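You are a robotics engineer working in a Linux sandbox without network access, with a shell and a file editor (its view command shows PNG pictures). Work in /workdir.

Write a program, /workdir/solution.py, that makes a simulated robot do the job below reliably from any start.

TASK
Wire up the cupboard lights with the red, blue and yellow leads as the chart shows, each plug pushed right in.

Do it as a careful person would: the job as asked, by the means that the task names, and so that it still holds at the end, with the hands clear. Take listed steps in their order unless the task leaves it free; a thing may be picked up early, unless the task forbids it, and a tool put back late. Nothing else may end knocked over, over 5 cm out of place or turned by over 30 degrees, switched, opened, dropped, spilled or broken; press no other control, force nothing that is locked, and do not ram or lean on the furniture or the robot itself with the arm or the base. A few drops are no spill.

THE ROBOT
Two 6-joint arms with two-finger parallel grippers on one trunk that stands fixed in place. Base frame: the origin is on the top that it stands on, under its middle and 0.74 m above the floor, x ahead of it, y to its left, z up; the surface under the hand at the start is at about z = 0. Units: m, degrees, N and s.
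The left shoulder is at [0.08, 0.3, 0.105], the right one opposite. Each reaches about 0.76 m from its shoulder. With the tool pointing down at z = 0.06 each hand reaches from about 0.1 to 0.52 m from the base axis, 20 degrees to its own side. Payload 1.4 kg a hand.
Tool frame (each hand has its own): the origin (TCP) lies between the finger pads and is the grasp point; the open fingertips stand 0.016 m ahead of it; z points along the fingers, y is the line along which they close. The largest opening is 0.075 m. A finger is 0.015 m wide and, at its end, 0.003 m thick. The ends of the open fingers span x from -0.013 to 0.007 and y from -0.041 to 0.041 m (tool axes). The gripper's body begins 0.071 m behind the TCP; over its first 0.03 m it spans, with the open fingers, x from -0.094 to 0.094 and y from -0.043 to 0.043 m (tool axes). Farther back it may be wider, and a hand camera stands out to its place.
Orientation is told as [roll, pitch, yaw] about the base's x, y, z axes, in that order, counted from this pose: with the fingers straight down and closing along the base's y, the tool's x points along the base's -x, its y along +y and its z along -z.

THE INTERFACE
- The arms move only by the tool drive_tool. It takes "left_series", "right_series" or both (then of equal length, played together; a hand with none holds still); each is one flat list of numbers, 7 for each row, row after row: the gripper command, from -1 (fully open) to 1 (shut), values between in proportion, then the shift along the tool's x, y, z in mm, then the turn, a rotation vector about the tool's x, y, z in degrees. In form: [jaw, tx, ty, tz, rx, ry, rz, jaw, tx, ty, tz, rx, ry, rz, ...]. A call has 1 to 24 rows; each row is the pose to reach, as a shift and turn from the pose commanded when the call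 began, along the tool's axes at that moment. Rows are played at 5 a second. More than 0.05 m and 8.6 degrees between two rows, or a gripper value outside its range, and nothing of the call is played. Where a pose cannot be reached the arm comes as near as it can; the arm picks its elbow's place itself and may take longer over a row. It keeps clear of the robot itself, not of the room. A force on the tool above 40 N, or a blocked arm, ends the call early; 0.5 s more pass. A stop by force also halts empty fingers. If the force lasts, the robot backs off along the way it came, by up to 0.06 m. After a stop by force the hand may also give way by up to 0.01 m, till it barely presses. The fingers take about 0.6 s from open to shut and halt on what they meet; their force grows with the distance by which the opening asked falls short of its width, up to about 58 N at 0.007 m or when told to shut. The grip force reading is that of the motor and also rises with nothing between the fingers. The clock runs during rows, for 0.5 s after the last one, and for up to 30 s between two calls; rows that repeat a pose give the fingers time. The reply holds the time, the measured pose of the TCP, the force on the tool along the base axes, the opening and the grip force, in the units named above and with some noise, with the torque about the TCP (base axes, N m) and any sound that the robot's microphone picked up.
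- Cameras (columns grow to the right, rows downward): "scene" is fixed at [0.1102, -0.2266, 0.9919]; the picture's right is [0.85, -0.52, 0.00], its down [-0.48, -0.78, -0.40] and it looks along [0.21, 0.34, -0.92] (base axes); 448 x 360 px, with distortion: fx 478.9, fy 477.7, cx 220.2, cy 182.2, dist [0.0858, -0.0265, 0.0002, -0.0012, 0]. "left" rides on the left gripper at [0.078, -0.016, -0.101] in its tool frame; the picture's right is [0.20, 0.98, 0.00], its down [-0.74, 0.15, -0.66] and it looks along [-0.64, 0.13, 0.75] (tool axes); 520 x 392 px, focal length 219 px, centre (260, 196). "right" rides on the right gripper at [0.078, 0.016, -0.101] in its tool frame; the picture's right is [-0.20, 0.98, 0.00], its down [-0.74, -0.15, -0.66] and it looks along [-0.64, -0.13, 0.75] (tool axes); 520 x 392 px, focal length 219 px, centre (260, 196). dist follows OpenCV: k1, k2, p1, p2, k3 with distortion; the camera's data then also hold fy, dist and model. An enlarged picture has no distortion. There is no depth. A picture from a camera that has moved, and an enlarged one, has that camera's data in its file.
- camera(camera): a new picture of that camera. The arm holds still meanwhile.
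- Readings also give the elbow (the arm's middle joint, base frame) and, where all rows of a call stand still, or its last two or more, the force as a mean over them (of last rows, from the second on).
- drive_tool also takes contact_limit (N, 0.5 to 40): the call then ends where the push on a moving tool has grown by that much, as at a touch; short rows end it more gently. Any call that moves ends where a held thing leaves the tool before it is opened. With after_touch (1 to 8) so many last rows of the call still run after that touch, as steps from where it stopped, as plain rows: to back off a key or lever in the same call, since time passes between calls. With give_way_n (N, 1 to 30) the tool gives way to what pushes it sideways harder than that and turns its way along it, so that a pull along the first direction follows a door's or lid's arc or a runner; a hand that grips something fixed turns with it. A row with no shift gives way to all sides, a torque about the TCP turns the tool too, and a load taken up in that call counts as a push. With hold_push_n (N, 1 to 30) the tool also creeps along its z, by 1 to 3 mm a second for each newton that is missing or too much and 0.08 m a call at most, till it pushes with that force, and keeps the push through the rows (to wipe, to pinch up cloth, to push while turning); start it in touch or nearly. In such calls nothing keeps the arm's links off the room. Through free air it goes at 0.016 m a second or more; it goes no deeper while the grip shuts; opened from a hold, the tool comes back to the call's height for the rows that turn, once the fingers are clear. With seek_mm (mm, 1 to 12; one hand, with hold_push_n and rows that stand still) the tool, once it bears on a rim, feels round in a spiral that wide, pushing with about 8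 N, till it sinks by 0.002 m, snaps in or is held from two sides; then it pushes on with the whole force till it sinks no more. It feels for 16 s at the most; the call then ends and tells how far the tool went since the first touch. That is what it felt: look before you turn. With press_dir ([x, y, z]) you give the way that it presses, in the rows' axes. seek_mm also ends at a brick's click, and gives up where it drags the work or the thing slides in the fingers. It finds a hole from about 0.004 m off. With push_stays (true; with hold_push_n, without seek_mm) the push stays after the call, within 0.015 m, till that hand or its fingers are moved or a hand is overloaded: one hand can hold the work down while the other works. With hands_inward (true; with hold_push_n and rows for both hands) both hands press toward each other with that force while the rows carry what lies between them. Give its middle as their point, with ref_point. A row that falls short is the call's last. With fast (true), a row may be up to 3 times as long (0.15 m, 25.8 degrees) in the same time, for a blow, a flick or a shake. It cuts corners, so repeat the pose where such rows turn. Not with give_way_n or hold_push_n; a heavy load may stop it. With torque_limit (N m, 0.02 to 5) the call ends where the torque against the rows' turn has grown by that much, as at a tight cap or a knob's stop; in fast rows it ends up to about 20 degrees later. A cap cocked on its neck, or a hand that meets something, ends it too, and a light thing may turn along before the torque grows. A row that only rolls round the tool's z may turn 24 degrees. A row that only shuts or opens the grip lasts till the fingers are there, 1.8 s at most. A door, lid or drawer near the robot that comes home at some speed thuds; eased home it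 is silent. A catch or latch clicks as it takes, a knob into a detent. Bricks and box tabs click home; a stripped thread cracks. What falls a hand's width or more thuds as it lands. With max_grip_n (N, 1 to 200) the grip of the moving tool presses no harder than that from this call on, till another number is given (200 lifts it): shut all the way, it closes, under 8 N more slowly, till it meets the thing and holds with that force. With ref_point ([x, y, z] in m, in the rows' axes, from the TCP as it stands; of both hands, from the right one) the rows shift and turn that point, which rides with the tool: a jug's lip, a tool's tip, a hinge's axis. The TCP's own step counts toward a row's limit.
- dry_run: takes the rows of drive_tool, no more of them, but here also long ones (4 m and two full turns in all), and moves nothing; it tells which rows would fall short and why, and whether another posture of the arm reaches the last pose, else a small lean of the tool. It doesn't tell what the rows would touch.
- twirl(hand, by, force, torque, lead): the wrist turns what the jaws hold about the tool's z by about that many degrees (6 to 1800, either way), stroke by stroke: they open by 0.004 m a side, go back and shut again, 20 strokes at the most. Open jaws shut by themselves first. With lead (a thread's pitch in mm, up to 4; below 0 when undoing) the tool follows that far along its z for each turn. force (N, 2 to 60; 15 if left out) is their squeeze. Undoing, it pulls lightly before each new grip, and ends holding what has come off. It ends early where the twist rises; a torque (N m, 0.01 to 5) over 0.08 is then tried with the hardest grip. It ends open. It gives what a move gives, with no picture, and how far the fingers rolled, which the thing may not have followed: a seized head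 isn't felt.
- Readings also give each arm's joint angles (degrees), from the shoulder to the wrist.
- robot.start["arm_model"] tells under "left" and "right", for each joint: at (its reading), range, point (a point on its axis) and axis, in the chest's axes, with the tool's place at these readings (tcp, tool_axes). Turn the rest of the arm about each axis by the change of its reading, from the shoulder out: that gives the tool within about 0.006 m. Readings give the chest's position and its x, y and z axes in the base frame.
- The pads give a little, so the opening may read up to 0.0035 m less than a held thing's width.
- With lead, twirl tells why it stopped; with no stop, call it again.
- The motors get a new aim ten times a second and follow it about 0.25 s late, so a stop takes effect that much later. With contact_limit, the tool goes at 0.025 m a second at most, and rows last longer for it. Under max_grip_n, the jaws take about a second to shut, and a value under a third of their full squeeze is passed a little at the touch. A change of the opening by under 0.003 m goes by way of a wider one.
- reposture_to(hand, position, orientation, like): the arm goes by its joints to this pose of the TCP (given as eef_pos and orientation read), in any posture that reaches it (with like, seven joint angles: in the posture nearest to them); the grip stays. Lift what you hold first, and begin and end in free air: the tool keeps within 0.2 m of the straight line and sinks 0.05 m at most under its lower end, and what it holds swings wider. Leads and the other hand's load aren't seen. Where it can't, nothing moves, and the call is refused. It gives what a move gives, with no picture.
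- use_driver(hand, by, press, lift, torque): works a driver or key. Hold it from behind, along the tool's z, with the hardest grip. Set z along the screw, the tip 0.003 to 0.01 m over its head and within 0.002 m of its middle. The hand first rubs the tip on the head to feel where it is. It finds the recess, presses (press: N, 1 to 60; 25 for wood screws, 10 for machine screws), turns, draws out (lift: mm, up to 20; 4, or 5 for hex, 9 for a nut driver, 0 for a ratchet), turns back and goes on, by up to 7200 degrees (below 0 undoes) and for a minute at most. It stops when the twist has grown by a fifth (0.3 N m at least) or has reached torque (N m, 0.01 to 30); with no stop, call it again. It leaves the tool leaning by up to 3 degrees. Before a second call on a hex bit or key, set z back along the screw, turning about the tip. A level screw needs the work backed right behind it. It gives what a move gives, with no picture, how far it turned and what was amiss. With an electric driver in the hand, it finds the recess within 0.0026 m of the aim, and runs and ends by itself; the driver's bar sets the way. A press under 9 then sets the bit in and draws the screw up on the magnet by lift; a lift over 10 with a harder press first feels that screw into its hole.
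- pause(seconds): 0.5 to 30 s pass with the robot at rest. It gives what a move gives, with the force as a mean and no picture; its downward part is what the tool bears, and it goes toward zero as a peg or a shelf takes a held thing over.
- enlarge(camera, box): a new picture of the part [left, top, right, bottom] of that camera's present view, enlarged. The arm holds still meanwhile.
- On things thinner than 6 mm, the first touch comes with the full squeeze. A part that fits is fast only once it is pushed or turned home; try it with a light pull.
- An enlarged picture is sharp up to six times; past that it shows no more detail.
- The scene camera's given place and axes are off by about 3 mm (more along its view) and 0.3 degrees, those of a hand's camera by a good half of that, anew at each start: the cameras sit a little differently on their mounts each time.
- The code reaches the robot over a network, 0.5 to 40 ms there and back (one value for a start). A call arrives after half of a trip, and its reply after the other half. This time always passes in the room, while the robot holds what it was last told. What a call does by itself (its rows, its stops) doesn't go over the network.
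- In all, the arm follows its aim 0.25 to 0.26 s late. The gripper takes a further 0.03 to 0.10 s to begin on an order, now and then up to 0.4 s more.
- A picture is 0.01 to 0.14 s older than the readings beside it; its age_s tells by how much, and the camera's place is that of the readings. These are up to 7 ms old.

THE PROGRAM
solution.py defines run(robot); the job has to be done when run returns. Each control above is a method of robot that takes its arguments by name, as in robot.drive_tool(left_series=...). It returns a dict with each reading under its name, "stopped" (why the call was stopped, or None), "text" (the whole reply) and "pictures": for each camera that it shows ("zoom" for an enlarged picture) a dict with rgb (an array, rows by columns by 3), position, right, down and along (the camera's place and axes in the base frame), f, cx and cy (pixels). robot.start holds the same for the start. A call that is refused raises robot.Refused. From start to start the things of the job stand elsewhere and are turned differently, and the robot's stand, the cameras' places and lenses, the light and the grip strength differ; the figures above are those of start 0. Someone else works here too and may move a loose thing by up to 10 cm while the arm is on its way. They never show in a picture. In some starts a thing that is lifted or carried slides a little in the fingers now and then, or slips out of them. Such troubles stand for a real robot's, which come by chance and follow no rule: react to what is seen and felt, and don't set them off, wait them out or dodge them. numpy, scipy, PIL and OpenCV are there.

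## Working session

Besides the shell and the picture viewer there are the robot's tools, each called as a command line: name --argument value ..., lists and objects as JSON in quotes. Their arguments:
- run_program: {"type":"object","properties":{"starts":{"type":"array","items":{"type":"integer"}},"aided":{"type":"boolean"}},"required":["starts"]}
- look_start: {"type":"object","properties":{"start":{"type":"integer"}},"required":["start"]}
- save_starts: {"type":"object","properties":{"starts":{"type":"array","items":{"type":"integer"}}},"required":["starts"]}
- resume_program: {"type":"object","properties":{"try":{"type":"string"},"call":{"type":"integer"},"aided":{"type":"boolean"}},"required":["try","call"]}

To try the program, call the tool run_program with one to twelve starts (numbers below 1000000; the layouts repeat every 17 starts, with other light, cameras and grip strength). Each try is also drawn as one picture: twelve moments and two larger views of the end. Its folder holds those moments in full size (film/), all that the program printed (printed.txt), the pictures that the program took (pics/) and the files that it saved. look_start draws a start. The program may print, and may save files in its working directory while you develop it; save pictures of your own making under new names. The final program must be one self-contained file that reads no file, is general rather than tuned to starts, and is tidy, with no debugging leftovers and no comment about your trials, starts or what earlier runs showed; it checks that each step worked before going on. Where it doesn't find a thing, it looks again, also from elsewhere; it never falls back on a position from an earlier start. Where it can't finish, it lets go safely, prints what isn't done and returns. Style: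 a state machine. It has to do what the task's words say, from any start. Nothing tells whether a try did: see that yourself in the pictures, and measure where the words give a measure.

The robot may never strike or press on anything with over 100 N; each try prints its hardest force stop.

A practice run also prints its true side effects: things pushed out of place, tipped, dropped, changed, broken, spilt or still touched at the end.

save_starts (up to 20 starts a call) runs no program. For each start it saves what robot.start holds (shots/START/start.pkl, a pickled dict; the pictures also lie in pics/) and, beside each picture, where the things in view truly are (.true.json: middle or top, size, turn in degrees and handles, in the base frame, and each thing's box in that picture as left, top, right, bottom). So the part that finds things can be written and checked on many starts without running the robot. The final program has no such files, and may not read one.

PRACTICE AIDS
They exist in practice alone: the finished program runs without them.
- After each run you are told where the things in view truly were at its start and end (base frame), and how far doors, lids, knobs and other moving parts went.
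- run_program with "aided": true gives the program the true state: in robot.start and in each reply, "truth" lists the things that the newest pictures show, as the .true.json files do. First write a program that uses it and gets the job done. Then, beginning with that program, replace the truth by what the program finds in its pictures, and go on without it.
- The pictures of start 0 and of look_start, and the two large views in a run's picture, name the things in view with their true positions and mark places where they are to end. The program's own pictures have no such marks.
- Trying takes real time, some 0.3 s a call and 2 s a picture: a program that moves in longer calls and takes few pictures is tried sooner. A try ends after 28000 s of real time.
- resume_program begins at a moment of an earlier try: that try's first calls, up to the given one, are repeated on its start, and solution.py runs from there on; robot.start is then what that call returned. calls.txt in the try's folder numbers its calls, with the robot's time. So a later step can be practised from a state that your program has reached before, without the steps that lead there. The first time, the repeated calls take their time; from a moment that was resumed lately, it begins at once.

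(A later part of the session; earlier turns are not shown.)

run_program --starts '[17,18,19,20,21,22,23,24,25]' --aided true

```text
start 17: the program ran to its end; ended at 12 s after 16 calls; force stops 0; side effects: none; picture: runs/009_start17/film.png
truly, at the start (base frame, m): red link lead middle [0.28, 0.033, 0.003]; red plug middle [0.332, 0.148, 0.007], turned -128.0 degrees; red plug middle [0.347, -0.076, 0.007], turned 162.0 degrees; blue link lead middle [0.248, -0.019, 0.005]; blue plug middle [0.319, 0.006, 0.007], turned 162.0 degrees; blue plug middle [0.28, -0.089, 0.007], turned 50.0 degrees; yellow link lead middle [0.2, 0.052, 0.002]; yellow plug middle [0.249, 0.312, 0.007], turned -137.0 degrees; yellow plug middle [0.333, -0.174, 0.007], turned 161.0 degrees; steel face plate middle [0.472, -0.297, 0.04], turned -92.0 degrees; orange cross screwdriver middle [0.341, 0.395, 0.093], turned 0.0 degrees; grid frame middle [0.297, -0.297, 0.04], turned -88.0 degrees; brown fuse carrier middle [0.457, -0.421, 0.016], turned -90.0 degrees; red fuse carrier middle [0.457, -0.465, 0.016], turned -90.0 degrees; brown fuse carrier middle [0.513, -0.465, 0.016], turned -90.0 degrees; white fuse module middle [0.302, -0.528, 0.018], turned -85.0 degrees
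truly, at the end (base frame, m): red link lead middle [0.28, 0.033, 0.003]; red plug middle [0.332, 0.148, 0.007], turned -128.0 degrees; red plug middle [0.347, -0.076, 0.007], turned 162.0 degrees; blue link lead middle [0.248, -0.019, 0.005]; blue plug middle [0.319, 0.006, 0.007], turned 162.0 degrees; blue plug middle [0.28, -0.089, 0.007], turned 50.0 degrees; yellow link lead middle [0.2, 0.052, 0.002]; yellow plug middle [0.249, 0.312, 0.007], turned -137.0 degrees; yellow plug middle [0.333, -0.174, 0.007], turned 161.0 degrees; hinge screw middle [0.28, 0.395, 0.018], turned 0.0 degrees; hinge screw middle [0.24, 0.395, 0.018], turned 0.0 degrees; grid frame middle [0.297, -0.297, 0.04], turned -88.0 degrees; steel face plate middle [0.472, -0.297, 0.04], turned -92.0 degrees; brown fuse carrier middle [0.457, -0.421, 0.016], turned -90.0 degrees; red fuse carrier middle [0.513, -0.421, 0.016], turned -90.0 degrees; red fuse carrier middle [0.457, -0.465, 0.016], turned -90.0 degrees
left 12 [-376.62  -63.84    0.03] -0.5658735251896532
right 5 [-374.72  -62.84   -0.07] -0.1843060579410496
3 look 12 [-128.98  150.63  169.33] [ 0.33 -5.1   0.06] F [2.5  0.29 1.7 ] lag [ 0.26 -0.91  0.9   0.48  0.55  0.6 ] gap 74.9 
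4 zoom 8 [-129.01  150.53  169.31] [ 0.34 -5.11  0.07] F [2.5  0.29 1.7 ] lag [ 0.26 -0.91  0.9   0.48  0.55  0.6 ] gap 74.9 
5 zoom 8 [-129.06  150.54  169.22] [ 0.33 -5.14  0.07] F [2.5  0.29 1.7 ] lag [ 0.26 -0.91  0.9   0.48  0.55  0.6 ] gap 74.9 
6 look 14 [-128.11 -150.41  168.98] [-0.49 -5.81 -0.12] F [-3.31 -3.79 -3.9 ] lag [ 0.1   0.98 -1.1   0.77  0.58  0.29] gap 74.9 
7 zoom 13 [-128.41 -150.18  169.05] [-0.53 -5.85 -0.16] F [-3.31 -3.79 -3.9 ] lag [ 0.1   0.98 -1.1   0.77  0.58  0.29] gap 74.9 
8 zoom 10 [-128.5  -150.14  169.  ] [-0.54 -5.88 -0.16] F [-3.31 -3.79 -3.9 ] lag [ 0.1   0.98 -1.1   0.77  0.58  0.29] gap 74.9 
11 look 8 [-109.35  209.82  148.35] [ 0.23 -4.8   9.6 ] F [-0.61 -1.4   1.5 ] lag [-0.35  0.42  0.39 -0.17 -0.84 -0.32] gap 74.9 
12 zoom 7 [-109.43  210.13  148.31] [ 0.16 -4.83  9.52] F [-0.61 -1.4   1.5 ] lag [-0.35  0.42  0.39 -0.17 -0.84 -0.32] gap 74.9 
13 zoom 6 [-109.53  209.97  148.34] [ 0.19 -4.85  9.56] F [-0.61 -1.4   1.5 ] lag [-0.35  0.42  0.39 -0.17 -0.84 -0.32] gap 74.9 
14 look 10 [-109.91 -210.29  148.02] [-0.29 -4.99 -9.71] F [3.61 3.58 2.61] lag [-0.23 -1.12  0.36 -0.29 -0.73 -0.29] gap 74.9 
15 zoom 7 [-109.99 -210.16  148.06] [-0.32 -5.   -9.73] F [3.61 3.58 2.61] lag [-0.23 -1.12  0.36 -0.29 -0.73 -0.29] gap 74.9 
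16 zoom 6 [-110.13 -210.1   147.99] [-0.33 -5.05 -9.75] F [3.61 3.58 2.61] lag [-0.23 -1.12  0.36 -0.29 -0.73 -0.29] gap 74.9 
[-373.48  -63.3    -1.31] -0.24129694050963144

start 18: the program ran to its end; ended at 11 s after 16 calls; force stops 0; side effects: none; picture: runs/009_start18/film.png
truly, at the start (base frame, m): red link lead middle [0.24, 0.025, 0.006]; red plug middle [0.299, 0.137, 0.007], turned -64.0 degrees; red plug middle [0.301, -0.087, 0.007], turned 155.0 degrees; blue link lead middle [0.248, -0.089, 0.005]; blue plug middle [0.301, -0.037, 0.007], turned -173.0 degrees; blue plug middle [0.308, -0.14, 0.007], turned 173.0 degrees; yellow link lead middle [0.25, 0.011, 0.002]; yellow plug middle [0.284, 0.274, 0.007], turned -114.0 degrees; yellow plug middle [0.396, -0.206, 0.007], turned 143.0 degrees; steel face plate middle [0.472, -0.297, 0.04], turned -92.0 degrees; orange cross screwdriver middle [0.341, 0.395, 0.093], turned 0.0 degrees; grid frame middle [0.297, -0.297, 0.04], turned -88.0 degrees; brown fuse carrier middle [0.457, -0.421, 0.016], turned -90.0 degrees; red fuse carrier middle [0.513, -0.421, 0.016], turned -90.0 degrees; red fuse carrier middle [0.457, -0.465, 0.016], turned -90.0 degrees; brown fuse carrier middle [0.513, -0.465, 0.016], turned -90.0 degrees
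truly, at the end (base frame, m): red link lead middle [0.24, 0.025, 0.006]; red plug middle [0.299, 0.137, 0.007], turned -64.0 degrees; red plug middle [0.301, -0.087, 0.007], turned 155.0 degrees; blue link lead middle [0.248, -0.089, 0.005]; blue plug middle [0.301, -0.037, 0.007], turned -173.0 degrees; blue plug middle [0.308, -0.14, 0.007], turned 173.0 degrees; yellow link lead middle [0.25, 0.011, 0.002]; yellow plug middle [0.284, 0.274, 0.007], turned -114.0 degrees; yellow plug middle [0.396, -0.206, 0.007], turned 143.0 degrees; hinge screw middle [0.28, 0.395, 0.018], turned 0.0 degrees; hinge screw middle [0.24, 0.395, 0.018], turned 0.0 degrees; grid frame middle [0.297, -0.297, 0.04], turned -88.0 degrees; steel face plate middle [0.472, -0.297, 0.04], turned -92.0 degrees; brown fuse carrier middle [0.457, -0.421, 0.016], turned -90.0 degrees; red fuse carrier middle [0.513, -0.421, 0.016], turned -90.0 degrees; red fuse carrier middle [0.457, -0.465, 0.016], turned -90.0 degrees
left 10 [-374.78  -60.14    0.07] -0.7419254889695016
right 6 [-374.31  -59.02    0.04] -0.5724808352238361
3 look 12 [-131.11  150.43  171.06] [ 0.16 -4.97  0.1 ] F [ 3.09 -0.53  1.9 ] lag [ 0.38 -0.42  0.72  0.26  0.63  0.72] gap 75.0 
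4 zoom 8 [-131.18  150.12  171.17] [ 0.2  -4.96  0.14] F [ 3.09 -0.53  1.9 ] lag [ 0.38 -0.42  0.72  0.26  0.63  0.72] gap 75.0 
5 zoom 8 [-131.32  150.1   171.03] [ 0.2  -5.02  0.14] F [ 3.09 -0.53  1.9 ] lag [ 0.38 -0.42  0.72  0.26  0.63  0.72] gap 75.0 
6 look 13 [-130.07 -147.63  169.59] [-0.86 -5.52 -0.05] F [-3.44 -4.17 -3.2 ] lag [-0.06  0.79 -0.71  0.3   0.35  0.27] gap 75.0 
7 zoom 14 [-130.17 -147.58  169.53] [-0.86 -5.54 -0.06] F [-3.44 -4.17 -3.2 ] lag [-0.06  0.79 -0.71  0.3   0.35  0.27] gap 75.0 
8 zoom 11 [-130.17 -147.59  169.5 ] [-0.86 -5.55 -0.05] F [-3.44 -4.17 -3.2 ] lag [-0.06  0.79 -0.71  0.3   0.35  0.27] gap 75.0 
11 look 8 [-110.37  209.03  149.68] [-0.2  -4.65  9.76] F [-0.71 -0.69  1.4 ] lag [-0.23  0.56  0.57 -0.6  -0.27 -0.57] gap 75.0 
12 zoom 7 [-110.52  209.31  149.49] [-0.3  -4.71  9.72] F [-0.71 -0.69  1.4 ] lag [-0.23  0.56  0.57 -0.6  -0.27 -0.57] gap 75.0 
13 zoom 6 [-110.7   209.06  149.49] [-0.26 -4.76  9.77] F [-0.71 -0.69  1.4 ] lag [-0.23  0.56  0.57 -0.6  -0.27 -0.57] gap 75.0 
14 look 12 [-110.56 -209.12  151.79] [ 0.11 -5.04 -9.99] F [2.74 3.87 2.8 ] lag [-0.39 -1.01  0.97 -0.85 -0.49 -0.74] gap 75.0 
15 zoom 9 [-110.65 -208.91  151.64] [  0.08  -5.1  -10.03] F [2.74 3.87 2.8 ] lag [-0.39 -1.01  0.97 -0.85 -0.49 -0.74] gap 75.0 
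16 zoom 7 [-110.66 -208.91  151.61] [  0.08  -5.1  -10.03] F [2.74 3.87 2.8 ] lag [-0.39 -1.01  0.97 -0.85 -0.49 -0.74] gap 75.0 
[-375.19  -59.84   -0.48] -0.7454547766764674

start 19: the program ran to its end; ended at 11 s after 16 calls; force stops 0; side effects: none; picture: runs/009_start19/film.png
truly, at the start (base frame, m): red link lead middle [0.232, 0.146, 0.003]; red plug middle [0.311, 0.245, 0.007], turned -149.0 degrees; red plug middle [0.271, 0.024, 0.007], turned 133.0 degrees; blue plug middle [0.281, -0.145, 0.007], turned 137.0 degrees; yellow link lead middle [0.217, 0.05, 0.002]; yellow plug middle [0.334, 0.288, 0.007], turned -153.0 degrees; steel face plate middle [0.472, -0.297, 0.04], turned -92.0 degrees; orange cross screwdriver middle [0.341, 0.395, 0.093], turned 0.0 degrees; grid frame middle [0.297, -0.297, 0.04], turned -88.0 degrees; brown fuse carrier middle [0.457, -0.421, 0.016], turned -90.0 degrees; red fuse carrier middle [0.513, -0.421, 0.016], turned -90.0 degrees; red fuse carrier middle [0.457, -0.465, 0.016], turned -90.0 degrees; brown fuse carrier middle [0.513, -0.465, 0.016], turned -90.0 degrees; white fuse module middle [0.302, -0.528, 0.018], turned -85.0 degrees; wiring chart middle [0.63, 0.12, 0.133], turned -94.0 degrees; blue switch module middle [0.225, -0.528, 0.02], turned -94.0 degrees
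truly, at the end (base frame, m): red link lead middle [0.232, 0.146, 0.003]; red plug middle [0.311, 0.245, 0.007], turned -149.0 degrees; red plug middle [0.271, 0.024, 0.007], turned 133.0 degrees; blue link lead middle [0.225, -0.092, 0.003]; blue plug middle [0.282, -0.043, 0.007], turned -143.0 degrees; blue plug middle [0.281, -0.145, 0.007], turned 137.0 degrees; yellow link lead middle [0.217, 0.05, 0.002]; yellow plug middle [0.334, 0.288, 0.007], turned -153.0 degrees; yellow plug middle [0.285, -0.203, 0.007], turned 146.0 degrees; orange cross screwdriver middle [0.341, 0.395, 0.093], turned 0.0 degrees; hinge screw middle [0.28, 0.395, 0.018], turned 0.0 degrees; hinge screw middle [0.24, 0.395, 0.018], turned 0.0 degrees; grid frame middle [0.297, -0.297, 0.04], turned -88.0 degrees; steel face plate middle [0.472, -0.297, 0.04], turned -92.0 degrees; brown fuse carrier middle [0.457, -0.421, 0.016], turned -90.0 degrees; wiring chart middle [0.63, 0.12, 0.133], turned -94.0 degrees
left 11 [-376.38  -69.99    0.  ] 0.3853361490306325
right 6 [-381.61  -62.07   -0.24] -0.6271699473572
3 look 12 [-129.48  150.7   170.28] [ 0.12 -5.27  0.02] F [ 4.29 -0.75  3.3 ] lag [ 0.39 -0.9   0.86  0.36  0.66  0.68] gap 75.0 
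4 zoom 8 [-129.6   150.38  170.37] [ 0.16 -5.26  0.07] F [ 4.29 -0.75  3.3 ] lag [ 0.39 -0.9   0.86  0.36  0.66  0.68] gap 75.0 
5 zoom 8 [-129.62  150.26  170.46] [ 0.18 -5.25  0.09] F [ 4.29 -0.75  3.3 ] lag [ 0.39 -0.9   0.86  0.36  0.66  0.68] gap 75.0 
6 look 13 [-131.66 -148.46  170.62] [-0.47 -5.55  0.27] F [-2.44 -3.47 -2.8 ] lag [ 0.1   0.85 -0.81  0.65  0.48  0.64] gap 75.0 
7 zoom 14 [-132.48 -148.17  170.23] [-0.52 -5.8   0.21] F [-2.44 -3.47 -2.8 ] lag [ 0.1   0.85 -0.81  0.65  0.48  0.64] gap 75.0 
8 zoom 10 [-132.58 -148.11  170.19] [-0.53 -5.83  0.2 ] F [-2.44 -3.47 -2.8 ] lag [ 0.1   0.85 -0.81  0.65  0.48  0.64] gap 75.0 
11 look 8 [-110.37  208.44  148.78] [-0.16 -4.67  9.91] F [ 0.07 -1.3   1.9 ] lag [-0.37  0.65  0.38 -0.46 -0.41 -0.64] gap 75.0 
12 zoom 7 [-110.38  208.65  148.66] [-0.2  -4.68  9.86] F [ 0.07 -1.3   1.9 ] lag [-0.37  0.65  0.38 -0.46 -0.41 -0.64] gap 75.0 
13 zoom 6 [-110.45  208.56  148.67] [-0.18 -4.69  9.88] F [ 0.07 -1.3   1.9 ] lag [-0.37  0.65  0.38 -0.46 -0.41 -0.64] gap 75.0 
14 look 10 [-109.53 -209.99  151.5 ] [-0.15 -4.95 -9.93] F [5.13 2.53 2.42] lag [-0.33 -1.27  1.16 -0.95 -0.64 -0.58] gap 75.0 
15 zoom 7 [-109.62 -209.84  151.58] [-0.18 -4.96 -9.95] F [5.13 2.53 2.42] lag [-0.33 -1.27  1.16 -0.95 -0.64 -0.58] gap 75.0 
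16 zoom 6 [-109.73 -209.77  151.55] [-0.2  -5.01 -9.97] F [5.13 2.53 2.42] lag [-0.33 -1.27  1.16 -0.95 -0.64 -0.58] gap 75.0 
[-382.58  -64.08   -1.13] -0.8753832444921138

start 20: the program ran to its end; ended at 12 s after 16 calls; force stops 0; side effects: none; picture: runs/009_start20/film.png
truly, at the start (base frame, m): red link lead middle [0.207, 0.022, 0.003]; red plug middle [0.246, 0.142, 0.007], turned -148.0 degrees; red plug middle [0.285, -0.079, 0.007], turned 147.0 degrees; blue link lead middle [0.269, 0.006, 0.003]; blue plug middle [0.313, 0.067, 0.007], turned -130.0 degrees; blue plug middle [0.335, -0.034, 0.007], turned 150.0 degrees; yellow link lead middle [0.194, 0.085, 0.002]; yellow plug middle [0.32, 0.318, 0.007], turned -149.0 degrees; yellow plug middle [0.253, -0.171, 0.007], turned 137.0 degrees; steel face plate middle [0.472, -0.297, 0.04], turned -92.0 degrees; orange cross screwdriver middle [0.341, 0.395, 0.093], turned 0.0 degrees; grid frame middle [0.297, -0.297, 0.04], turned -88.0 degrees; brown fuse carrier middle [0.457, -0.421, 0.016], turned -90.0 degrees; red fuse carrier middle [0.513, -0.421, 0.016], turned -90.0 degrees; red fuse carrier middle [0.457, -0.465, 0.016], turned -90.0 degrees; brown fuse carrier middle [0.513, -0.465, 0.016], turned -90.0 degrees
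truly, at the end (base frame, m): red link lead middle [0.207, 0.022, 0.003]; red plug middle [0.246, 0.142, 0.007], turned -148.0 degrees; red plug middle [0.285, -0.079, 0.007], turned 147.0 degrees; blue link lead middle [0.269, 0.006, 0.003]; blue plug middle [0.313, 0.067, 0.007], turned -130.0 degrees; blue plug middle [0.335, -0.034, 0.007], turned 150.0 degrees; yellow link lead middle [0.194, 0.085, 0.002]; yellow plug middle [0.32, 0.318, 0.007], turned -149.0 degrees; yellow plug middle [0.253, -0.171, 0.007], turned 137.0 degrees; hinge screw middle [0.28, 0.395, 0.018], turned 0.0 degrees; hinge screw middle [0.24, 0.395, 0.018], turned 0.0 degrees; grid frame middle [0.297, -0.297, 0.04], turned -88.0 degrees; steel face plate middle [0.472, -0.297, 0.04], turned -92.0 degrees; brown fuse carrier middle [0.457, -0.421, 0.016], turned -90.0 degrees; red fuse carrier middle [0.513, -0.421, 0.016], turned -90.0 degrees; red fuse carrier middle [0.457, -0.465, 0.016], turned -90.0 degrees
left 9 [-365.9   -80.47   -0.01] 1.7979550705218814
right 0 [-365.9   -80.47   -0.01] 1.7979550705218814
3 look 10 [-134.15  160.36  168.98] [-0.28 -5.48  0.09] F [ 3.01 -0.21  1.9 ] lag [ 0.46 -0.4   0.43  0.62  0.45  0.59] gap 75.0 
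4 zoom 8 [-134.51  159.29  169.58] [-0.12 -5.42  0.24] F [ 3.01 -0.21  1.9 ] lag [ 0.46 -0.4   0.43  0.62  0.45  0.59] gap 75.0 
5 zoom 8 [-134.59  159.08  169.7 ] [-0.09 -5.41  0.27] F [ 3.01 -0.21  1.9 ] lag [ 0.46 -0.4   0.43  0.62  0.45  0.59] gap 75.0 
6 look 13 [-146.24 -120.07  172.41] [ 3.43 -9.17 -4.5 ] F [-2.87 -4.29 -5.1 ] lag [ 0.11  0.61 -0.84  0.57  0.59  0.63] gap 75.0 
7 zoom 14 [-146.84 -119.89  171.81] [ 3.43 -9.4  -4.53] F [-2.87 -4.29 -5.1 ] lag [ 0.11  0.61 -0.84  0.57  0.59  0.63] gap 75.0 
8 zoom 9 [-146.96 -119.83  171.7 ] [ 3.42 -9.44 -4.54] F [-2.87 -4.29 -5.1 ] lag [ 0.11  0.61 -0.84  0.57  0.59  0.63] gap 75.0 
11 look 8 [-110.77  208.75  149.72] [-0.04 -4.76  9.83] F [-0.56 -1.38  2.  ] lag [-0.46  0.71  0.53 -0.5  -0.46 -0.71] gap 75.0 
12 zoom 7 [-110.85  208.82  149.62] [-0.08 -4.79  9.83] F [-0.56 -1.38  2.  ] lag [-0.46  0.71  0.53 -0.5  -0.46 -0.71] gap 75.0 
13 zoom 6 [-110.92  208.7   149.66] [-0.05 -4.8   9.86] F [-0.56 -1.38  2.  ] lag [-0.46  0.71  0.53 -0.5  -0.46 -0.71] gap 75.0 
14 look 12 [-106.88 -211.66  148.77] [ -0.36  -5.09 -10.26] F [-0.07  0.9   1.6 ] lag [ 0.11  0.41  0.75 -0.57 -0.56 -0.47] gap 75.0 
15 zoom 9 [-106.93 -211.55  148.74] [ -0.39  -5.12 -10.28] F [-0.07  0.9   1.6 ] lag [ 0.11  0.41  0.75 -0.57 -0.56 -0.47] gap 75.0 
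16 zoom 7 [-106.91 -211.56  148.8 ] [ -0.39  -5.1  -10.28] F [-0.07  0.9   1.6 ] lag [ 0.11  0.41  0.75 -0.57 -0.56 -0.47] gap 75.0 
[-385.21  -56.55   -1.22] -1.9995746409644617

start 21: the program ran to its end; ended at 11 s after 16 calls; force stops 0; side effects: none; picture: runs/009_start21/film.png
truly, at the start (base frame, m): red link lead middle [0.26, 0.144, 0.003]; red plug middle [0.344, 0.238, 0.007], turned -173.0 degrees; red plug middle [0.291, 0.02, 0.007], turned 140.0 degrees; blue link lead middle [0.257, -0.044, 0.005]; blue plug middle [0.331, -0.039, 0.007], turned 157.0 degrees; blue plug middle [0.271, -0.119, 0.007], turned 88.0 degrees; yellow link lead middle [0.298, 0.111, 0.002]; yellow plug middle [0.436, 0.337, 0.007], turned -148.0 degrees; yellow plug middle [0.347, -0.148, 0.007], turned -122.0 degrees; steel face plate middle [0.472, -0.297, 0.04], turned -92.0 degrees; orange cross screwdriver middle [0.341, 0.395, 0.093], turned 0.0 degrees; grid frame middle [0.297, -0.297, 0.04], turned -88.0 degrees; brown fuse carrier middle [0.457, -0.421, 0.016], turned -90.0 degrees; red fuse carrier middle [0.513, -0.421, 0.016], turned -90.0 degrees; red fuse carrier middle [0.457, -0.465, 0.016], turned -90.0 degrees; brown fuse carrier middle [0.513, -0.465, 0.016], turned -90.0 degrees
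truly, at the end (base frame, m): red link lead middle [0.26, 0.144, 0.003]; red plug middle [0.344, 0.238, 0.007], turned -173.0 degrees; red plug middle [0.291, 0.02, 0.007], turned 140.0 degrees; blue link lead middle [0.257, -0.044, 0.005]; blue plug middle [0.331, -0.039, 0.007], turned 157.0 degrees; blue plug middle [0.271, -0.119, 0.007], turned 88.0 degrees; yellow link lead middle [0.298, 0.111, 0.002]; yellow plug middle [0.436, 0.337, 0.007], turned -148.0 degrees; yellow plug middle [0.347, -0.148, 0.007], turned -122.0 degrees; hinge screw middle [0.28, 0.395, 0.018], turned 0.0 degrees; hinge screw middle [0.24, 0.395, 0.018], turned 0.0 degrees; grid frame middle [0.297, -0.297, 0.04], turned -88.0 degrees; steel face plate middle [0.472, -0.297, 0.04], turned -92.0 degrees; brown fuse carrier middle [0.457, -0.421, 0.016], turned -90.0 degrees; wiring chart middle [0.605, 0.13, 0.133], turned -89.0 degrees; red fuse carrier middle [0.513, -0.421, 0.016], turned -90.0 degrees
left 11 [-371.81  -62.77    0.02] 0.06566043347246044
right 0 [-371.81  -62.77    0.02] 0.06566043347246044
3 look 11 [-130.42  153.47  168.68] [-0.34 -5.22  0.43] F [3.2 0.5 2.7] lag [ 0.77 -0.34  0.24  0.97  0.93  0.79] gap 75.1 
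4 zoom 8 [-130.63  153.14  168.62] [-0.29 -5.27  0.47] F [3.2 0.5 2.7] lag [ 0.77 -0.34  0.24  0.97  0.93  0.79] gap 75.1 
5 zoom 8 [-130.77  152.95  168.65] [-0.26 -5.29  0.5 ] F [3.2 0.5 2.7] lag [ 0.77 -0.34  0.24  0.97  0.93  0.79] gap 75.1 
6 look 12 [-129.67 -158.52  167.58] [-2.67 -4.04  1.18] F [-1.39 -4.8  -3.6 ] lag [ 0.19  0.97 -1.21  0.57  0.58  0.78] gap 75.1 
7 zoom 12 [-130.04 -158.26  167.56] [-2.71 -4.12  1.13] F [-1.39 -4.8  -3.6 ] lag [ 0.19  0.97 -1.21  0.57  0.58  0.78] gap 75.1 
8 zoom 11 [-130.   -158.25  167.64] [-2.71 -4.09  1.13] F [-1.39 -4.8  -3.6 ] lag [ 0.19  0.97 -1.21  0.57  0.58  0.78] gap 75.1 
11 look 8 [-108.09  209.66  148.33] [ 0.19 -4.82  9.8 ] F [ 0.11 -1.5   2.8 ] lag [-0.31  0.21  0.69 -0.4  -0.63 -0.52] gap 75.1 
12 zoom 8 [-108.13  209.72  148.21] [ 0.17 -4.85  9.79] F [ 0.11 -1.5   2.8 ] lag [-0.31  0.21  0.69 -0.4  -0.63 -0.52] gap 75.1 
13 zoom 6 [-108.23  209.64  148.18] [ 0.18 -4.89  9.81] F [ 0.11 -1.5   2.8 ] lag [-0.31  0.21  0.69 -0.4  -0.63 -0.52] gap 75.1 
14 look 11 [-110.04 -211.12  149.01] [-0.1  -4.91 -9.9 ] F [2.98 2.12 1.7 ] lag [-0.06 -0.89  0.35 -0.45 -0.48 -0.33] gap 75.1 
15 zoom 8 [-110.05 -211.1   149.02] [-0.1  -4.91 -9.9 ] F [2.98 2.12 1.7 ] lag [-0.06 -0.89  0.35 -0.45 -0.48 -0.33] gap 75.1 
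16 zoom 7 [-110.05 -211.11  149.  ] [-0.1  -4.91 -9.9 ] F [2.98 2.12 1.7 ] lag [-0.06 -0.89  0.35 -0.45 -0.48 -0.33] gap 75.1 
[-368.26  -63.36   -0.32] 0.4210512917153085

start 22: the program ran to its end; ended at 11 s after 16 calls; force stops 0; side effects: none; picture: runs/009_start22/film.png
truly, at the start (base frame, m): red link lead middle [0.201, 0.147, 0.003]; red plug middle [0.281, 0.244, 0.007], turned -151.0 degrees; red plug middle [0.238, 0.024, 0.007], turned 135.0 degrees; blue link lead middle [0.265, 0.072, 0.003]; blue plug middle [0.331, 0.107, 0.007], turned -160.0 degrees; blue plug middle [0.307, 0.007, 0.007], turned 128.0 degrees; yellow link lead middle [0.19, 0.059, 0.002]; yellow plug middle [0.243, 0.319, 0.007], turned -138.0 degrees; yellow plug middle [0.32, -0.169, 0.007], turned 161.0 degrees; steel face plate middle [0.472, -0.297, 0.04], turned -92.0 degrees; orange cross screwdriver middle [0.341, 0.395, 0.093], turned 0.0 degrees; grid frame middle [0.297, -0.297, 0.04], turned -88.0 degrees; brown fuse carrier middle [0.457, -0.421, 0.016], turned -90.0 degrees; red fuse carrier middle [0.457, -0.465, 0.016], turned -90.0 degrees; brown fuse carrier middle [0.513, -0.465, 0.016], turned -90.0 degrees; white fuse module middle [0.302, -0.528, 0.018], turned -85.0 degrees
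truly, at the end (base frame, m): red link lead middle [0.201, 0.147, 0.003]; red plug middle [0.281, 0.244, 0.007], turned -151.0 degrees; red plug middle [0.238, 0.024, 0.007], turned 135.0 degrees; blue link lead middle [0.265, 0.072, 0.003]; blue plug middle [0.331, 0.107, 0.007], turned -160.0 degrees; blue plug middle [0.307, 0.007, 0.007], turned 128.0 degrees; yellow link lead middle [0.19, 0.059, 0.002]; yellow plug middle [0.243, 0.319, 0.007], turned -138.0 degrees; yellow plug middle [0.32, -0.169, 0.007], turned 161.0 degrees; orange cross screwdriver middle [0.341, 0.395, 0.093], turned 0.0 degrees; hinge screw middle [0.28, 0.395, 0.018], turned 0.0 degrees; hinge screw middle [0.24, 0.395, 0.018], turned 0.0 degrees; grid frame middle [0.297, -0.297, 0.04], turned -88.0 degrees; steel face plate middle [0.472, -0.297, 0.04], turned -92.0 degrees; wiring chart middle [0.622, 0.027, 0.133], turned -97.0 degrees; white fuse module middle [0.302, -0.528, 0.018], turned -85.0 degrees
left 12 [-374.26  -72.42   -0.1 ] 1.4591635946267063
right 0 [-374.26  -72.42   -0.1 ] 1.4591635946267063
3 look 9 [-131.65  155.94  169.77] [-0.15 -5.4   0.14] F [ 2.4  -0.04  2.  ] lag [ 0.79 -0.39  0.71  0.58  0.82  1.04] gap 75.0 
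4 zoom 8 [-131.78  155.5   169.83] [-0.1  -5.4   0.19] F [ 2.4  -0.04  2.  ] lag [ 0.79 -0.39  0.71  0.58  0.82  1.04] gap 75.0 
5 zoom 8 [-131.93  155.38  169.77] [-0.08 -5.45  0.21] F [ 2.4  -0.04  2.  ] lag [ 0.79 -0.39  0.71  0.58  0.82  1.04] gap 75.0 
6 look 14 [-136.91 -147.68  164.89] [ 0.05 -4.98 -2.87] F [-3.81 -3.5  -3.8 ] lag [-0.06  0.7  -1.19  0.81  0.27  0.73] gap 75.0 
7 zoom 13 [-137.21 -147.29  165.02] [-0.01 -5.01 -2.95] F [-3.81 -3.5  -3.8 ] lag [-0.06  0.7  -1.19  0.81  0.27  0.73] gap 75.0 
8 zoom 10 [-137.22 -147.24  165.08] [-0.02 -5.   -2.95] F [-3.81 -3.5  -3.8 ] lag [-0.06  0.7  -1.19  0.81  0.27  0.73] gap 75.0 
11 look 6 [-108.7   210.12  150.06] [-0.11 -4.82  9.99] F [-0.01 -0.7   2.3 ] lag [-0.13  0.4   0.83 -0.73 -0.43 -0.41] gap 75.0 
12 zoom 8 [-108.7   210.39  150.04] [-0.15 -4.82  9.9 ] F [-0.01 -0.7   2.3 ] lag [-0.13  0.4   0.83 -0.73 -0.43 -0.41] gap 75.0 
13 zoom 6 [-108.69  210.34  150.1 ] [-0.14 -4.8   9.91] F [-0.01 -0.7   2.3 ] lag [-0.13  0.4   0.83 -0.73 -0.43 -0.41] gap 75.0 
14 look 11 [-106.42 -209.82  149.94] [  0.39  -5.01 -10.41] F [3.5  3.19 2.61] lag [ 0.16 -1.38  0.87 -0.38 -0.29 -0.38] gap 75.0 
15 zoom 9 [-106.43 -209.8   150.03] [  0.39  -4.99 -10.42] F [3.5  3.19 2.61] lag [ 0.16 -1.38  0.87 -0.38 -0.29 -0.38] gap 75.0 
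16 zoom 7 [-106.25 -209.89  150.16] [  0.4   -4.91 -10.4 ] F [3.5  3.19 2.61] lag [ 0.16 -1.38  0.87 -0.38 -0.29 -0.38] gap 75.0 
[-379.8   -65.06   -1.32] -0.004619382726169379

start 23: the program ran to its end; ended at 11 s after 16 calls; force stops 0; side effects: none; picture: runs/009_start23/film.png
truly, at the start (base frame, m): red link lead middle [0.262, 0.148, 0.003]; red plug middle [0.343, 0.244, 0.007], turned -151.0 degrees; blue link lead middle [0.237, -0.083, 0.003]; blue plug middle [0.3, -0.043, 0.007], turned -152.0 degrees; blue plug middle [0.284, -0.144, 0.007], turned 129.0 degrees; yellow link lead middle [0.177, 0.013, 0.002]; yellow plug middle [0.249, 0.267, 0.007], turned -142.0 degrees; yellow plug middle [0.291, -0.224, 0.007], turned 156.0 degrees; steel face plate middle [0.472, -0.297, 0.04], turned -92.0 degrees; orange cross screwdriver middle [0.341, 0.395, 0.093], turned 0.0 degrees; grid frame middle [0.297, -0.297, 0.04], turned -88.0 degrees; brown fuse carrier middle [0.457, -0.421, 0.016], turned -90.0 degrees; red fuse carrier middle [0.457, -0.465, 0.016], turned -90.0 degrees; brown fuse carrier middle [0.513, -0.465, 0.016], turned -90.0 degrees; wiring chart middle [0.615, 0.19, 0.133], turned -96.0 degrees; white fuse module middle [0.302, -0.528, 0.018], turned -85.0 degrees
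truly, at the end (base frame, m): red link lead middle [0.262, 0.148, 0.003]; red plug middle [0.343, 0.244, 0.007], turned -151.0 degrees; red plug middle [0.298, 0.024, 0.007], turned 135.0 degrees; blue link lead middle [0.237, -0.083, 0.003]; blue plug middle [0.3, -0.043, 0.007], turned -152.0 degrees; blue plug middle [0.284, -0.144, 0.007], turned 129.0 degrees; yellow link lead middle [0.177, 0.013, 0.002]; yellow plug middle [0.249, 0.267, 0.007], turned -142.0 degrees; yellow plug middle [0.291, -0.224, 0.007], turned 156.0 degrees; orange cross screwdriver middle [0.341, 0.395, 0.093], turned 0.0 degrees; hinge screw middle [0.28, 0.395, 0.018], turned 0.0 degrees; hinge screw middle [0.24, 0.395, 0.018], turned 0.0 degrees; grid frame middle [0.297, -0.297, 0.04], turned -88.0 degrees; steel face plate middle [0.472, -0.297, 0.04], turned -92.0 degrees; wiring chart middle [0.615, 0.19, 0.133], turned -96.0 degrees; blue switch module middle [0.225, -0.528, 0.02], turned -94.0 degrees
left 11 [-378.14  -57.65    0.05] -1.3233249827729596
right 5 [-373.95  -59.12   -0.02] -0.5261918149105752
3 look 11 [-129.64  149.18  169.96] [ 0.18 -5.02  0.33] F [ 3.4  -0.23  2.6 ] lag [ 0.57 -0.5   0.56  0.4   0.84  0.66] gap 74.9 
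4 zoom 8 [-129.66  148.93  169.97] [ 0.2  -5.01  0.36] F [ 3.4  -0.23  2.6 ] lag [ 0.57 -0.5   0.56  0.4   0.84  0.66] gap 74.9 
5 zoom 8 [-129.91  148.95  169.68] [ 0.2  -5.12  0.35] F [ 3.4  -0.23  2.6 ] lag [ 0.57 -0.5   0.56  0.4   0.84  0.66] gap 74.9 
6 look 13 [-131.91 -148.65  170.1 ] [-0.31 -5.24  0.23] F [-2.93 -3.17 -3.1 ] lag [-0.03  0.36 -0.52  0.49  0.78  0.38] gap 74.9 
7 zoom 14 [-132.12 -148.23  170.31] [-0.38 -5.25  0.16] F [-2.93 -3.17 -3.1 ] lag [-0.03  0.36 -0.52  0.49  0.78  0.38] gap 74.9 
8 zoom 11 [-132.21 -148.2   170.26] [-0.39 -5.27  0.15] F [-2.93 -3.17 -3.1 ] lag [-0.03  0.36 -0.52  0.49  0.78  0.38] gap 74.9 
11 look 7 [-109.7   210.95  149.47] [ 0.09 -4.61 10.1 ] F [ 0.18 -1.    2.1 ] lag [ 0.05  0.37  0.71 -0.58 -0.65 -0.4 ] gap 74.9 
12 zoom 7 [-109.84  211.38  149.28] [-0.02 -4.67 10.  ] F [ 0.18 -1.    2.1 ] lag [ 0.05  0.37  0.71 -0.58 -0.65 -0.4 ] gap 74.9 
13 zoom 6 [-109.93  211.23  149.31] [ 0.01 -4.69 10.03] F [ 0.18 -1.    2.1 ] lag [ 0.05  0.37  0.71 -0.58 -0.65 -0.4 ] gap 74.9 
14 look 11 [-108.37 -212.21  151.91] [ -0.36  -4.97 -10.24] F [4.22 2.55 2.81] lag [-0.04 -1.33  1.38 -1.17 -0.67 -0.39] gap 74.9 
15 zoom 8 [-108.39 -212.2   151.88] [ -0.36  -4.97 -10.22] F [4.22 2.55 2.81] lag [-0.04 -1.33  1.38 -1.17 -0.67 -0.39] gap 74.9 
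16 zoom 7 [-108.43 -212.24  151.81] [ -0.35  -5.   -10.21] F [4.22 2.55 2.81] lag [-0.04 -1.33  1.38 -1.17 -0.67 -0.39] gap 74.9 
[-374.18  -63.61   -0.7 ] -0.5941156382762866

start 24: the program ran to its end; ended at 12 s after 16 calls; force stops 0; side effects: none; picture: runs/009_start24/film.png
truly, at the start (base frame, m): red link lead middle [0.216, 0.002, 0.003]; red plug middle [0.236, 0.127, 0.007], turned -169.0 degrees; red plug middle [0.309, -0.086, 0.007], turned 168.0 degrees; blue link lead middle [0.234, -0.099, 0.004]; blue plug middle [0.273, -0.035, 0.007], turned -159.0 degrees; blue plug middle [0.303, -0.134, 0.007], turned 95.0 degrees; yellow link lead middle [0.191, 0.07, 0.002]; yellow plug middle [0.276, 0.322, 0.007], turned -134.0 degrees; yellow plug middle [0.298, -0.171, 0.007], turned 157.0 degrees; steel face plate middle [0.472, -0.297, 0.04], turned -92.0 degrees; orange cross screwdriver middle [0.341, 0.395, 0.093], turned 0.0 degrees; grid frame middle [0.297, -0.297, 0.04], turned -88.0 degrees; brown fuse carrier middle [0.457, -0.421, 0.016], turned -90.0 degrees; red fuse carrier middle [0.457, -0.465, 0.016], turned -90.0 degrees; brown fuse carrier middle [0.513, -0.465, 0.016], turned -90.0 degrees; white fuse module middle [0.302, -0.528, 0.018], turned -85.0 degrees
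truly, at the end (base frame, m): red link lead middle [0.216, 0.002, 0.003]; red plug middle [0.236, 0.127, 0.007], turned -169.0 degrees; red plug middle [0.309, -0.086, 0.007], turned 168.0 degrees; blue link lead middle [0.234, -0.099, 0.004]; blue plug middle [0.273, -0.035, 0.007], turned -159.0 degrees; blue plug middle [0.303, -0.134, 0.007], turned 95.0 degrees; yellow link lead middle [0.191, 0.07, 0.002]; yellow plug middle [0.276, 0.322, 0.007], turned -134.0 degrees; yellow plug middle [0.298, -0.171, 0.007], turned 157.0 degrees; hinge screw middle [0.28, 0.395, 0.018], turned 0.0 degrees; hinge screw middle [0.24, 0.395, 0.018], turned 0.0 degrees; grid frame middle [0.297, -0.297, 0.04], turned -88.0 degrees; steel face plate middle [0.472, -0.297, 0.04], turned -92.0 degrees; brown fuse carrier middle [0.457, -0.421, 0.016], turned -90.0 degrees; red fuse carrier middle [0.513, -0.421, 0.016], turned -90.0 degrees; red fuse carrier middle [0.457, -0.465, 0.016], turned -90.0 degrees
left 11 [-377.12  -69.46   -0.1 ] 0.8616910264555789
right 6 [-380.51  -65.     -0.17] 0.20343022225123386
3 look 13 [-132.42  153.29  169.8 ] [-0.11 -5.14  0.15] F [ 3.7  -0.49  2.2 ] lag [ 0.62 -0.2   0.08  0.69  0.84  1.  ] gap 75.0 
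4 zoom 8 [-132.59  152.76  170.02] [-0.04 -5.13  0.21] F [ 3.7  -0.49  2.2 ] lag [ 0.62 -0.2   0.08  0.69  0.84  1.  ] gap 75.0 
5 zoom 8 [-132.64  152.73  169.96] [-0.04 -5.15  0.22] F [ 3.7  -0.49  2.2 ] lag [ 0.62 -0.2   0.08  0.69  0.84  1.  ] gap 75.0 
6 look 13 [-132.23 -148.55  168.84] [-0.54 -4.95  0.07] F [-3.38 -4.21 -3.4 ] lag [ 0.06  0.94 -1.25  0.49  0.53  0.41] gap 75.0 
7 zoom 14 [-132.74 -148.27  168.63] [-0.58 -5.09  0.01] F [-3.38 -4.21 -3.4 ] lag [ 0.06  0.94 -1.25  0.49  0.53  0.41] gap 75.0 
8 zoom 10 [-132.82 -148.22  168.6 ] [-0.59 -5.11  0.  ] F [-3.38 -4.21 -3.4 ] lag [ 0.06  0.94 -1.25  0.49  0.53  0.41] gap 75.0 
11 look 8 [-109.8   211.42  149.94] [ 0.03 -5.12  9.65] F [-0.41 -1.3   3.  ] lag [ 0.1   0.9   0.56 -0.57 -0.53 -0.09] gap 75.0 
12 zoom 8 [-109.78  211.53  149.73] [-0.01 -5.15  9.63] F [-0.41 -1.3   3.  ] lag [ 0.1   0.9   0.56 -0.57 -0.53 -0.09] gap 75.0 
13 zoom 6 [-109.81  211.51  149.69] [-0.01 -5.17  9.64] F [-0.41 -1.3   3.  ] lag [ 0.1   0.9   0.56 -0.57 -0.53 -0.09] gap 75.0 
14 look 11 [-109.07 -211.18  149.21] [ -0.11  -5.22 -10.12] F [3.2  1.3  1.51] lag [-0.24 -0.94  0.37 -0.24 -0.71 -0.61] gap 75.0 
15 zoom 8 [-109.1  -211.12  149.19] [ -0.12  -5.22 -10.13] F [3.2  1.3  1.51] lag [-0.24 -0.94  0.37 -0.24 -0.71 -0.61] gap 75.0 
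16 zoom 7 [-109.14 -211.11  149.15] [ -0.11  -5.24 -10.14] F [3.2  1.3  1.51] lag [-0.24 -0.94  0.37 -0.24 -0.71 -0.61] gap 75.0 
[-381.27  -64.85   -0.71] 0.001261888018064596

start 25: the program ran to its end; ended at 12 s after 16 calls; force stops 0; side effects: none; picture: runs/009_start25/film.png
truly, at the start (base frame, m): red link lead middle [0.255, 0.166, 0.003]; red plug middle [0.343, 0.255, 0.007], turned -153.0 degrees; red plug middle [0.28, 0.04, 0.007], turned 128.0 degrees; blue link lead middle [0.264, -0.082, 0.003]; blue plug middle [0.323, -0.035, 0.007], turned -145.0 degrees; blue plug middle [0.318, -0.138, 0.007], turned 134.0 degrees; yellow link lead middle [0.253, 0.154, 0.003]; yellow plug middle [0.4, 0.394, 0.007], turned -175.0 degrees; yellow plug middle [0.287, -0.086, 0.007], turned 164.0 degrees; steel face plate middle [0.472, -0.297, 0.04], turned -92.0 degrees; orange cross screwdriver middle [0.341, 0.395, 0.093], turned 0.0 degrees; grid frame middle [0.297, -0.297, 0.04], turned -88.0 degrees; brown fuse carrier middle [0.457, -0.421, 0.016], turned -90.0 degrees; red fuse carrier middle [0.457, -0.465, 0.016], turned -90.0 degrees; brown fuse carrier middle [0.513, -0.465, 0.016], turned -90.0 degrees; wiring chart middle [0.639, 0.119, 0.133], turned -85.0 degrees
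truly, at the end (base frame, m): red link lead middle [0.255, 0.166, 0.003]; red plug middle [0.343, 0.255, 0.007], turned -153.0 degrees; red plug middle [0.28, 0.04, 0.007], turned 128.0 degrees; blue link lead middle [0.264, -0.082, 0.003]; blue plug middle [0.323, -0.035, 0.007], turned -145.0 degrees; blue plug middle [0.318, -0.138, 0.007], turned 134.0 degrees; yellow link lead middle [0.253, 0.154, 0.003]; yellow plug middle [0.4, 0.394, 0.007], turned -175.0 degrees; yellow plug middle [0.287, -0.086, 0.007], turned 164.0 degrees; hinge screw middle [0.28, 0.395, 0.018], turned 0.0 degrees; hinge screw middle [0.24, 0.395, 0.018], turned 0.0 degrees; grid frame middle [0.297, -0.297, 0.04], turned -88.0 degrees; steel face plate middle [0.472, -0.297, 0.04], turned -92.0 degrees; wiring chart middle [0.639, 0.119, 0.133], turned -85.0 degrees; blue switch module middle [0.225, -0.528, 0.02], turned -94.0 degrees; white fuse module middle [0.302, -0.528, 0.018], turned -85.0 degrees
left 12 [-379.04  -85.85   -0.26] 2.733685457031679
right 0 [-379.04  -85.85   -0.26] 2.733685457031679
3 look 12 [-134.15  159.15  172.23] [-0.28 -5.58  0.4 ] F [3.64 1.28 2.1 ] lag [ 0.55 -0.25  0.59  0.52  0.65  0.71] gap 75.0 
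4 zoom 8 [-134.35  158.87  172.26] [-0.24 -5.6   0.44] F [3.64 1.28 2.1 ] lag [ 0.55 -0.25  0.59  0.52  0.65  0.71] gap 75.0 
5 zoom 8 [-134.38  158.77  172.29] [-0.23 -5.6   0.45] F [3.64 1.28 2.1 ] lag [ 0.55 -0.25  0.59  0.52  0.65  0.71] gap 75.0 
6 look 13 [-129.3  -135.6   168.93] [-0.42 -6.93  0.27] F [-3.03 -3.65 -3.2 ] lag [ 0.25  0.97 -1.3   0.99  0.69  0.83] gap 75.0 
7 zoom 15 [-129.59 -135.66  168.59] [-0.39 -7.06  0.26] F [-3.03 -3.65 -3.2 ] lag [ 0.25  0.97 -1.3   0.99  0.69  0.83] gap 75.0 
8 zoom 9 [-129.52 -135.68  168.64] [-0.39 -7.03  0.26] F [-3.03 -3.65 -3.2 ] lag [ 0.25  0.97 -1.3   0.99  0.69  0.83] gap 75.0 
11 look 8 [-109.61  209.5   149.02] [ 0.25 -4.94  9.55] F [ 0.03 -1.    1.8 ] lag [-0.49  0.71  0.66 -0.78 -0.69 -0.49] gap 75.0 
12 zoom 8 [-109.56  209.76  148.88] [ 0.18 -4.95  9.5 ] F [ 0.03 -1.    1.8 ] lag [-0.49  0.71  0.66 -0.78 -0.69 -0.49] gap 75.0 
13 zoom 6 [-109.55  209.8   148.87] [ 0.17 -4.94  9.49] F [ 0.03 -1.    1.8 ] lag [-0.49  0.71  0.66 -0.78 -0.69 -0.49] gap 75.0 
14 look 11 [-112.65 -210.15  150.68] [  0.04  -4.72 -10.03] F [3.7  2.93 3.2 ] lag [-0.29 -0.98  0.76 -0.78 -0.4  -0.6 ] gap 75.0 
15 zoom 8 [-112.72 -210.2   150.59] [  0.06  -4.74 -10.02] F [3.7  2.93 3.2 ] lag [-0.29 -0.98  0.76 -0.78 -0.4  -0.6 ] gap 75.0 
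16 zoom 7 [-113.02 -210.28  150.19] [  0.11  -4.91 -10.01] F [3.7  2.93 3.2 ] lag [-0.29 -0.98  0.76 -0.78 -0.4  -0.6 ] gap 75.0 
[-386.91  -66.58   -0.06] 1.318459107283054
```

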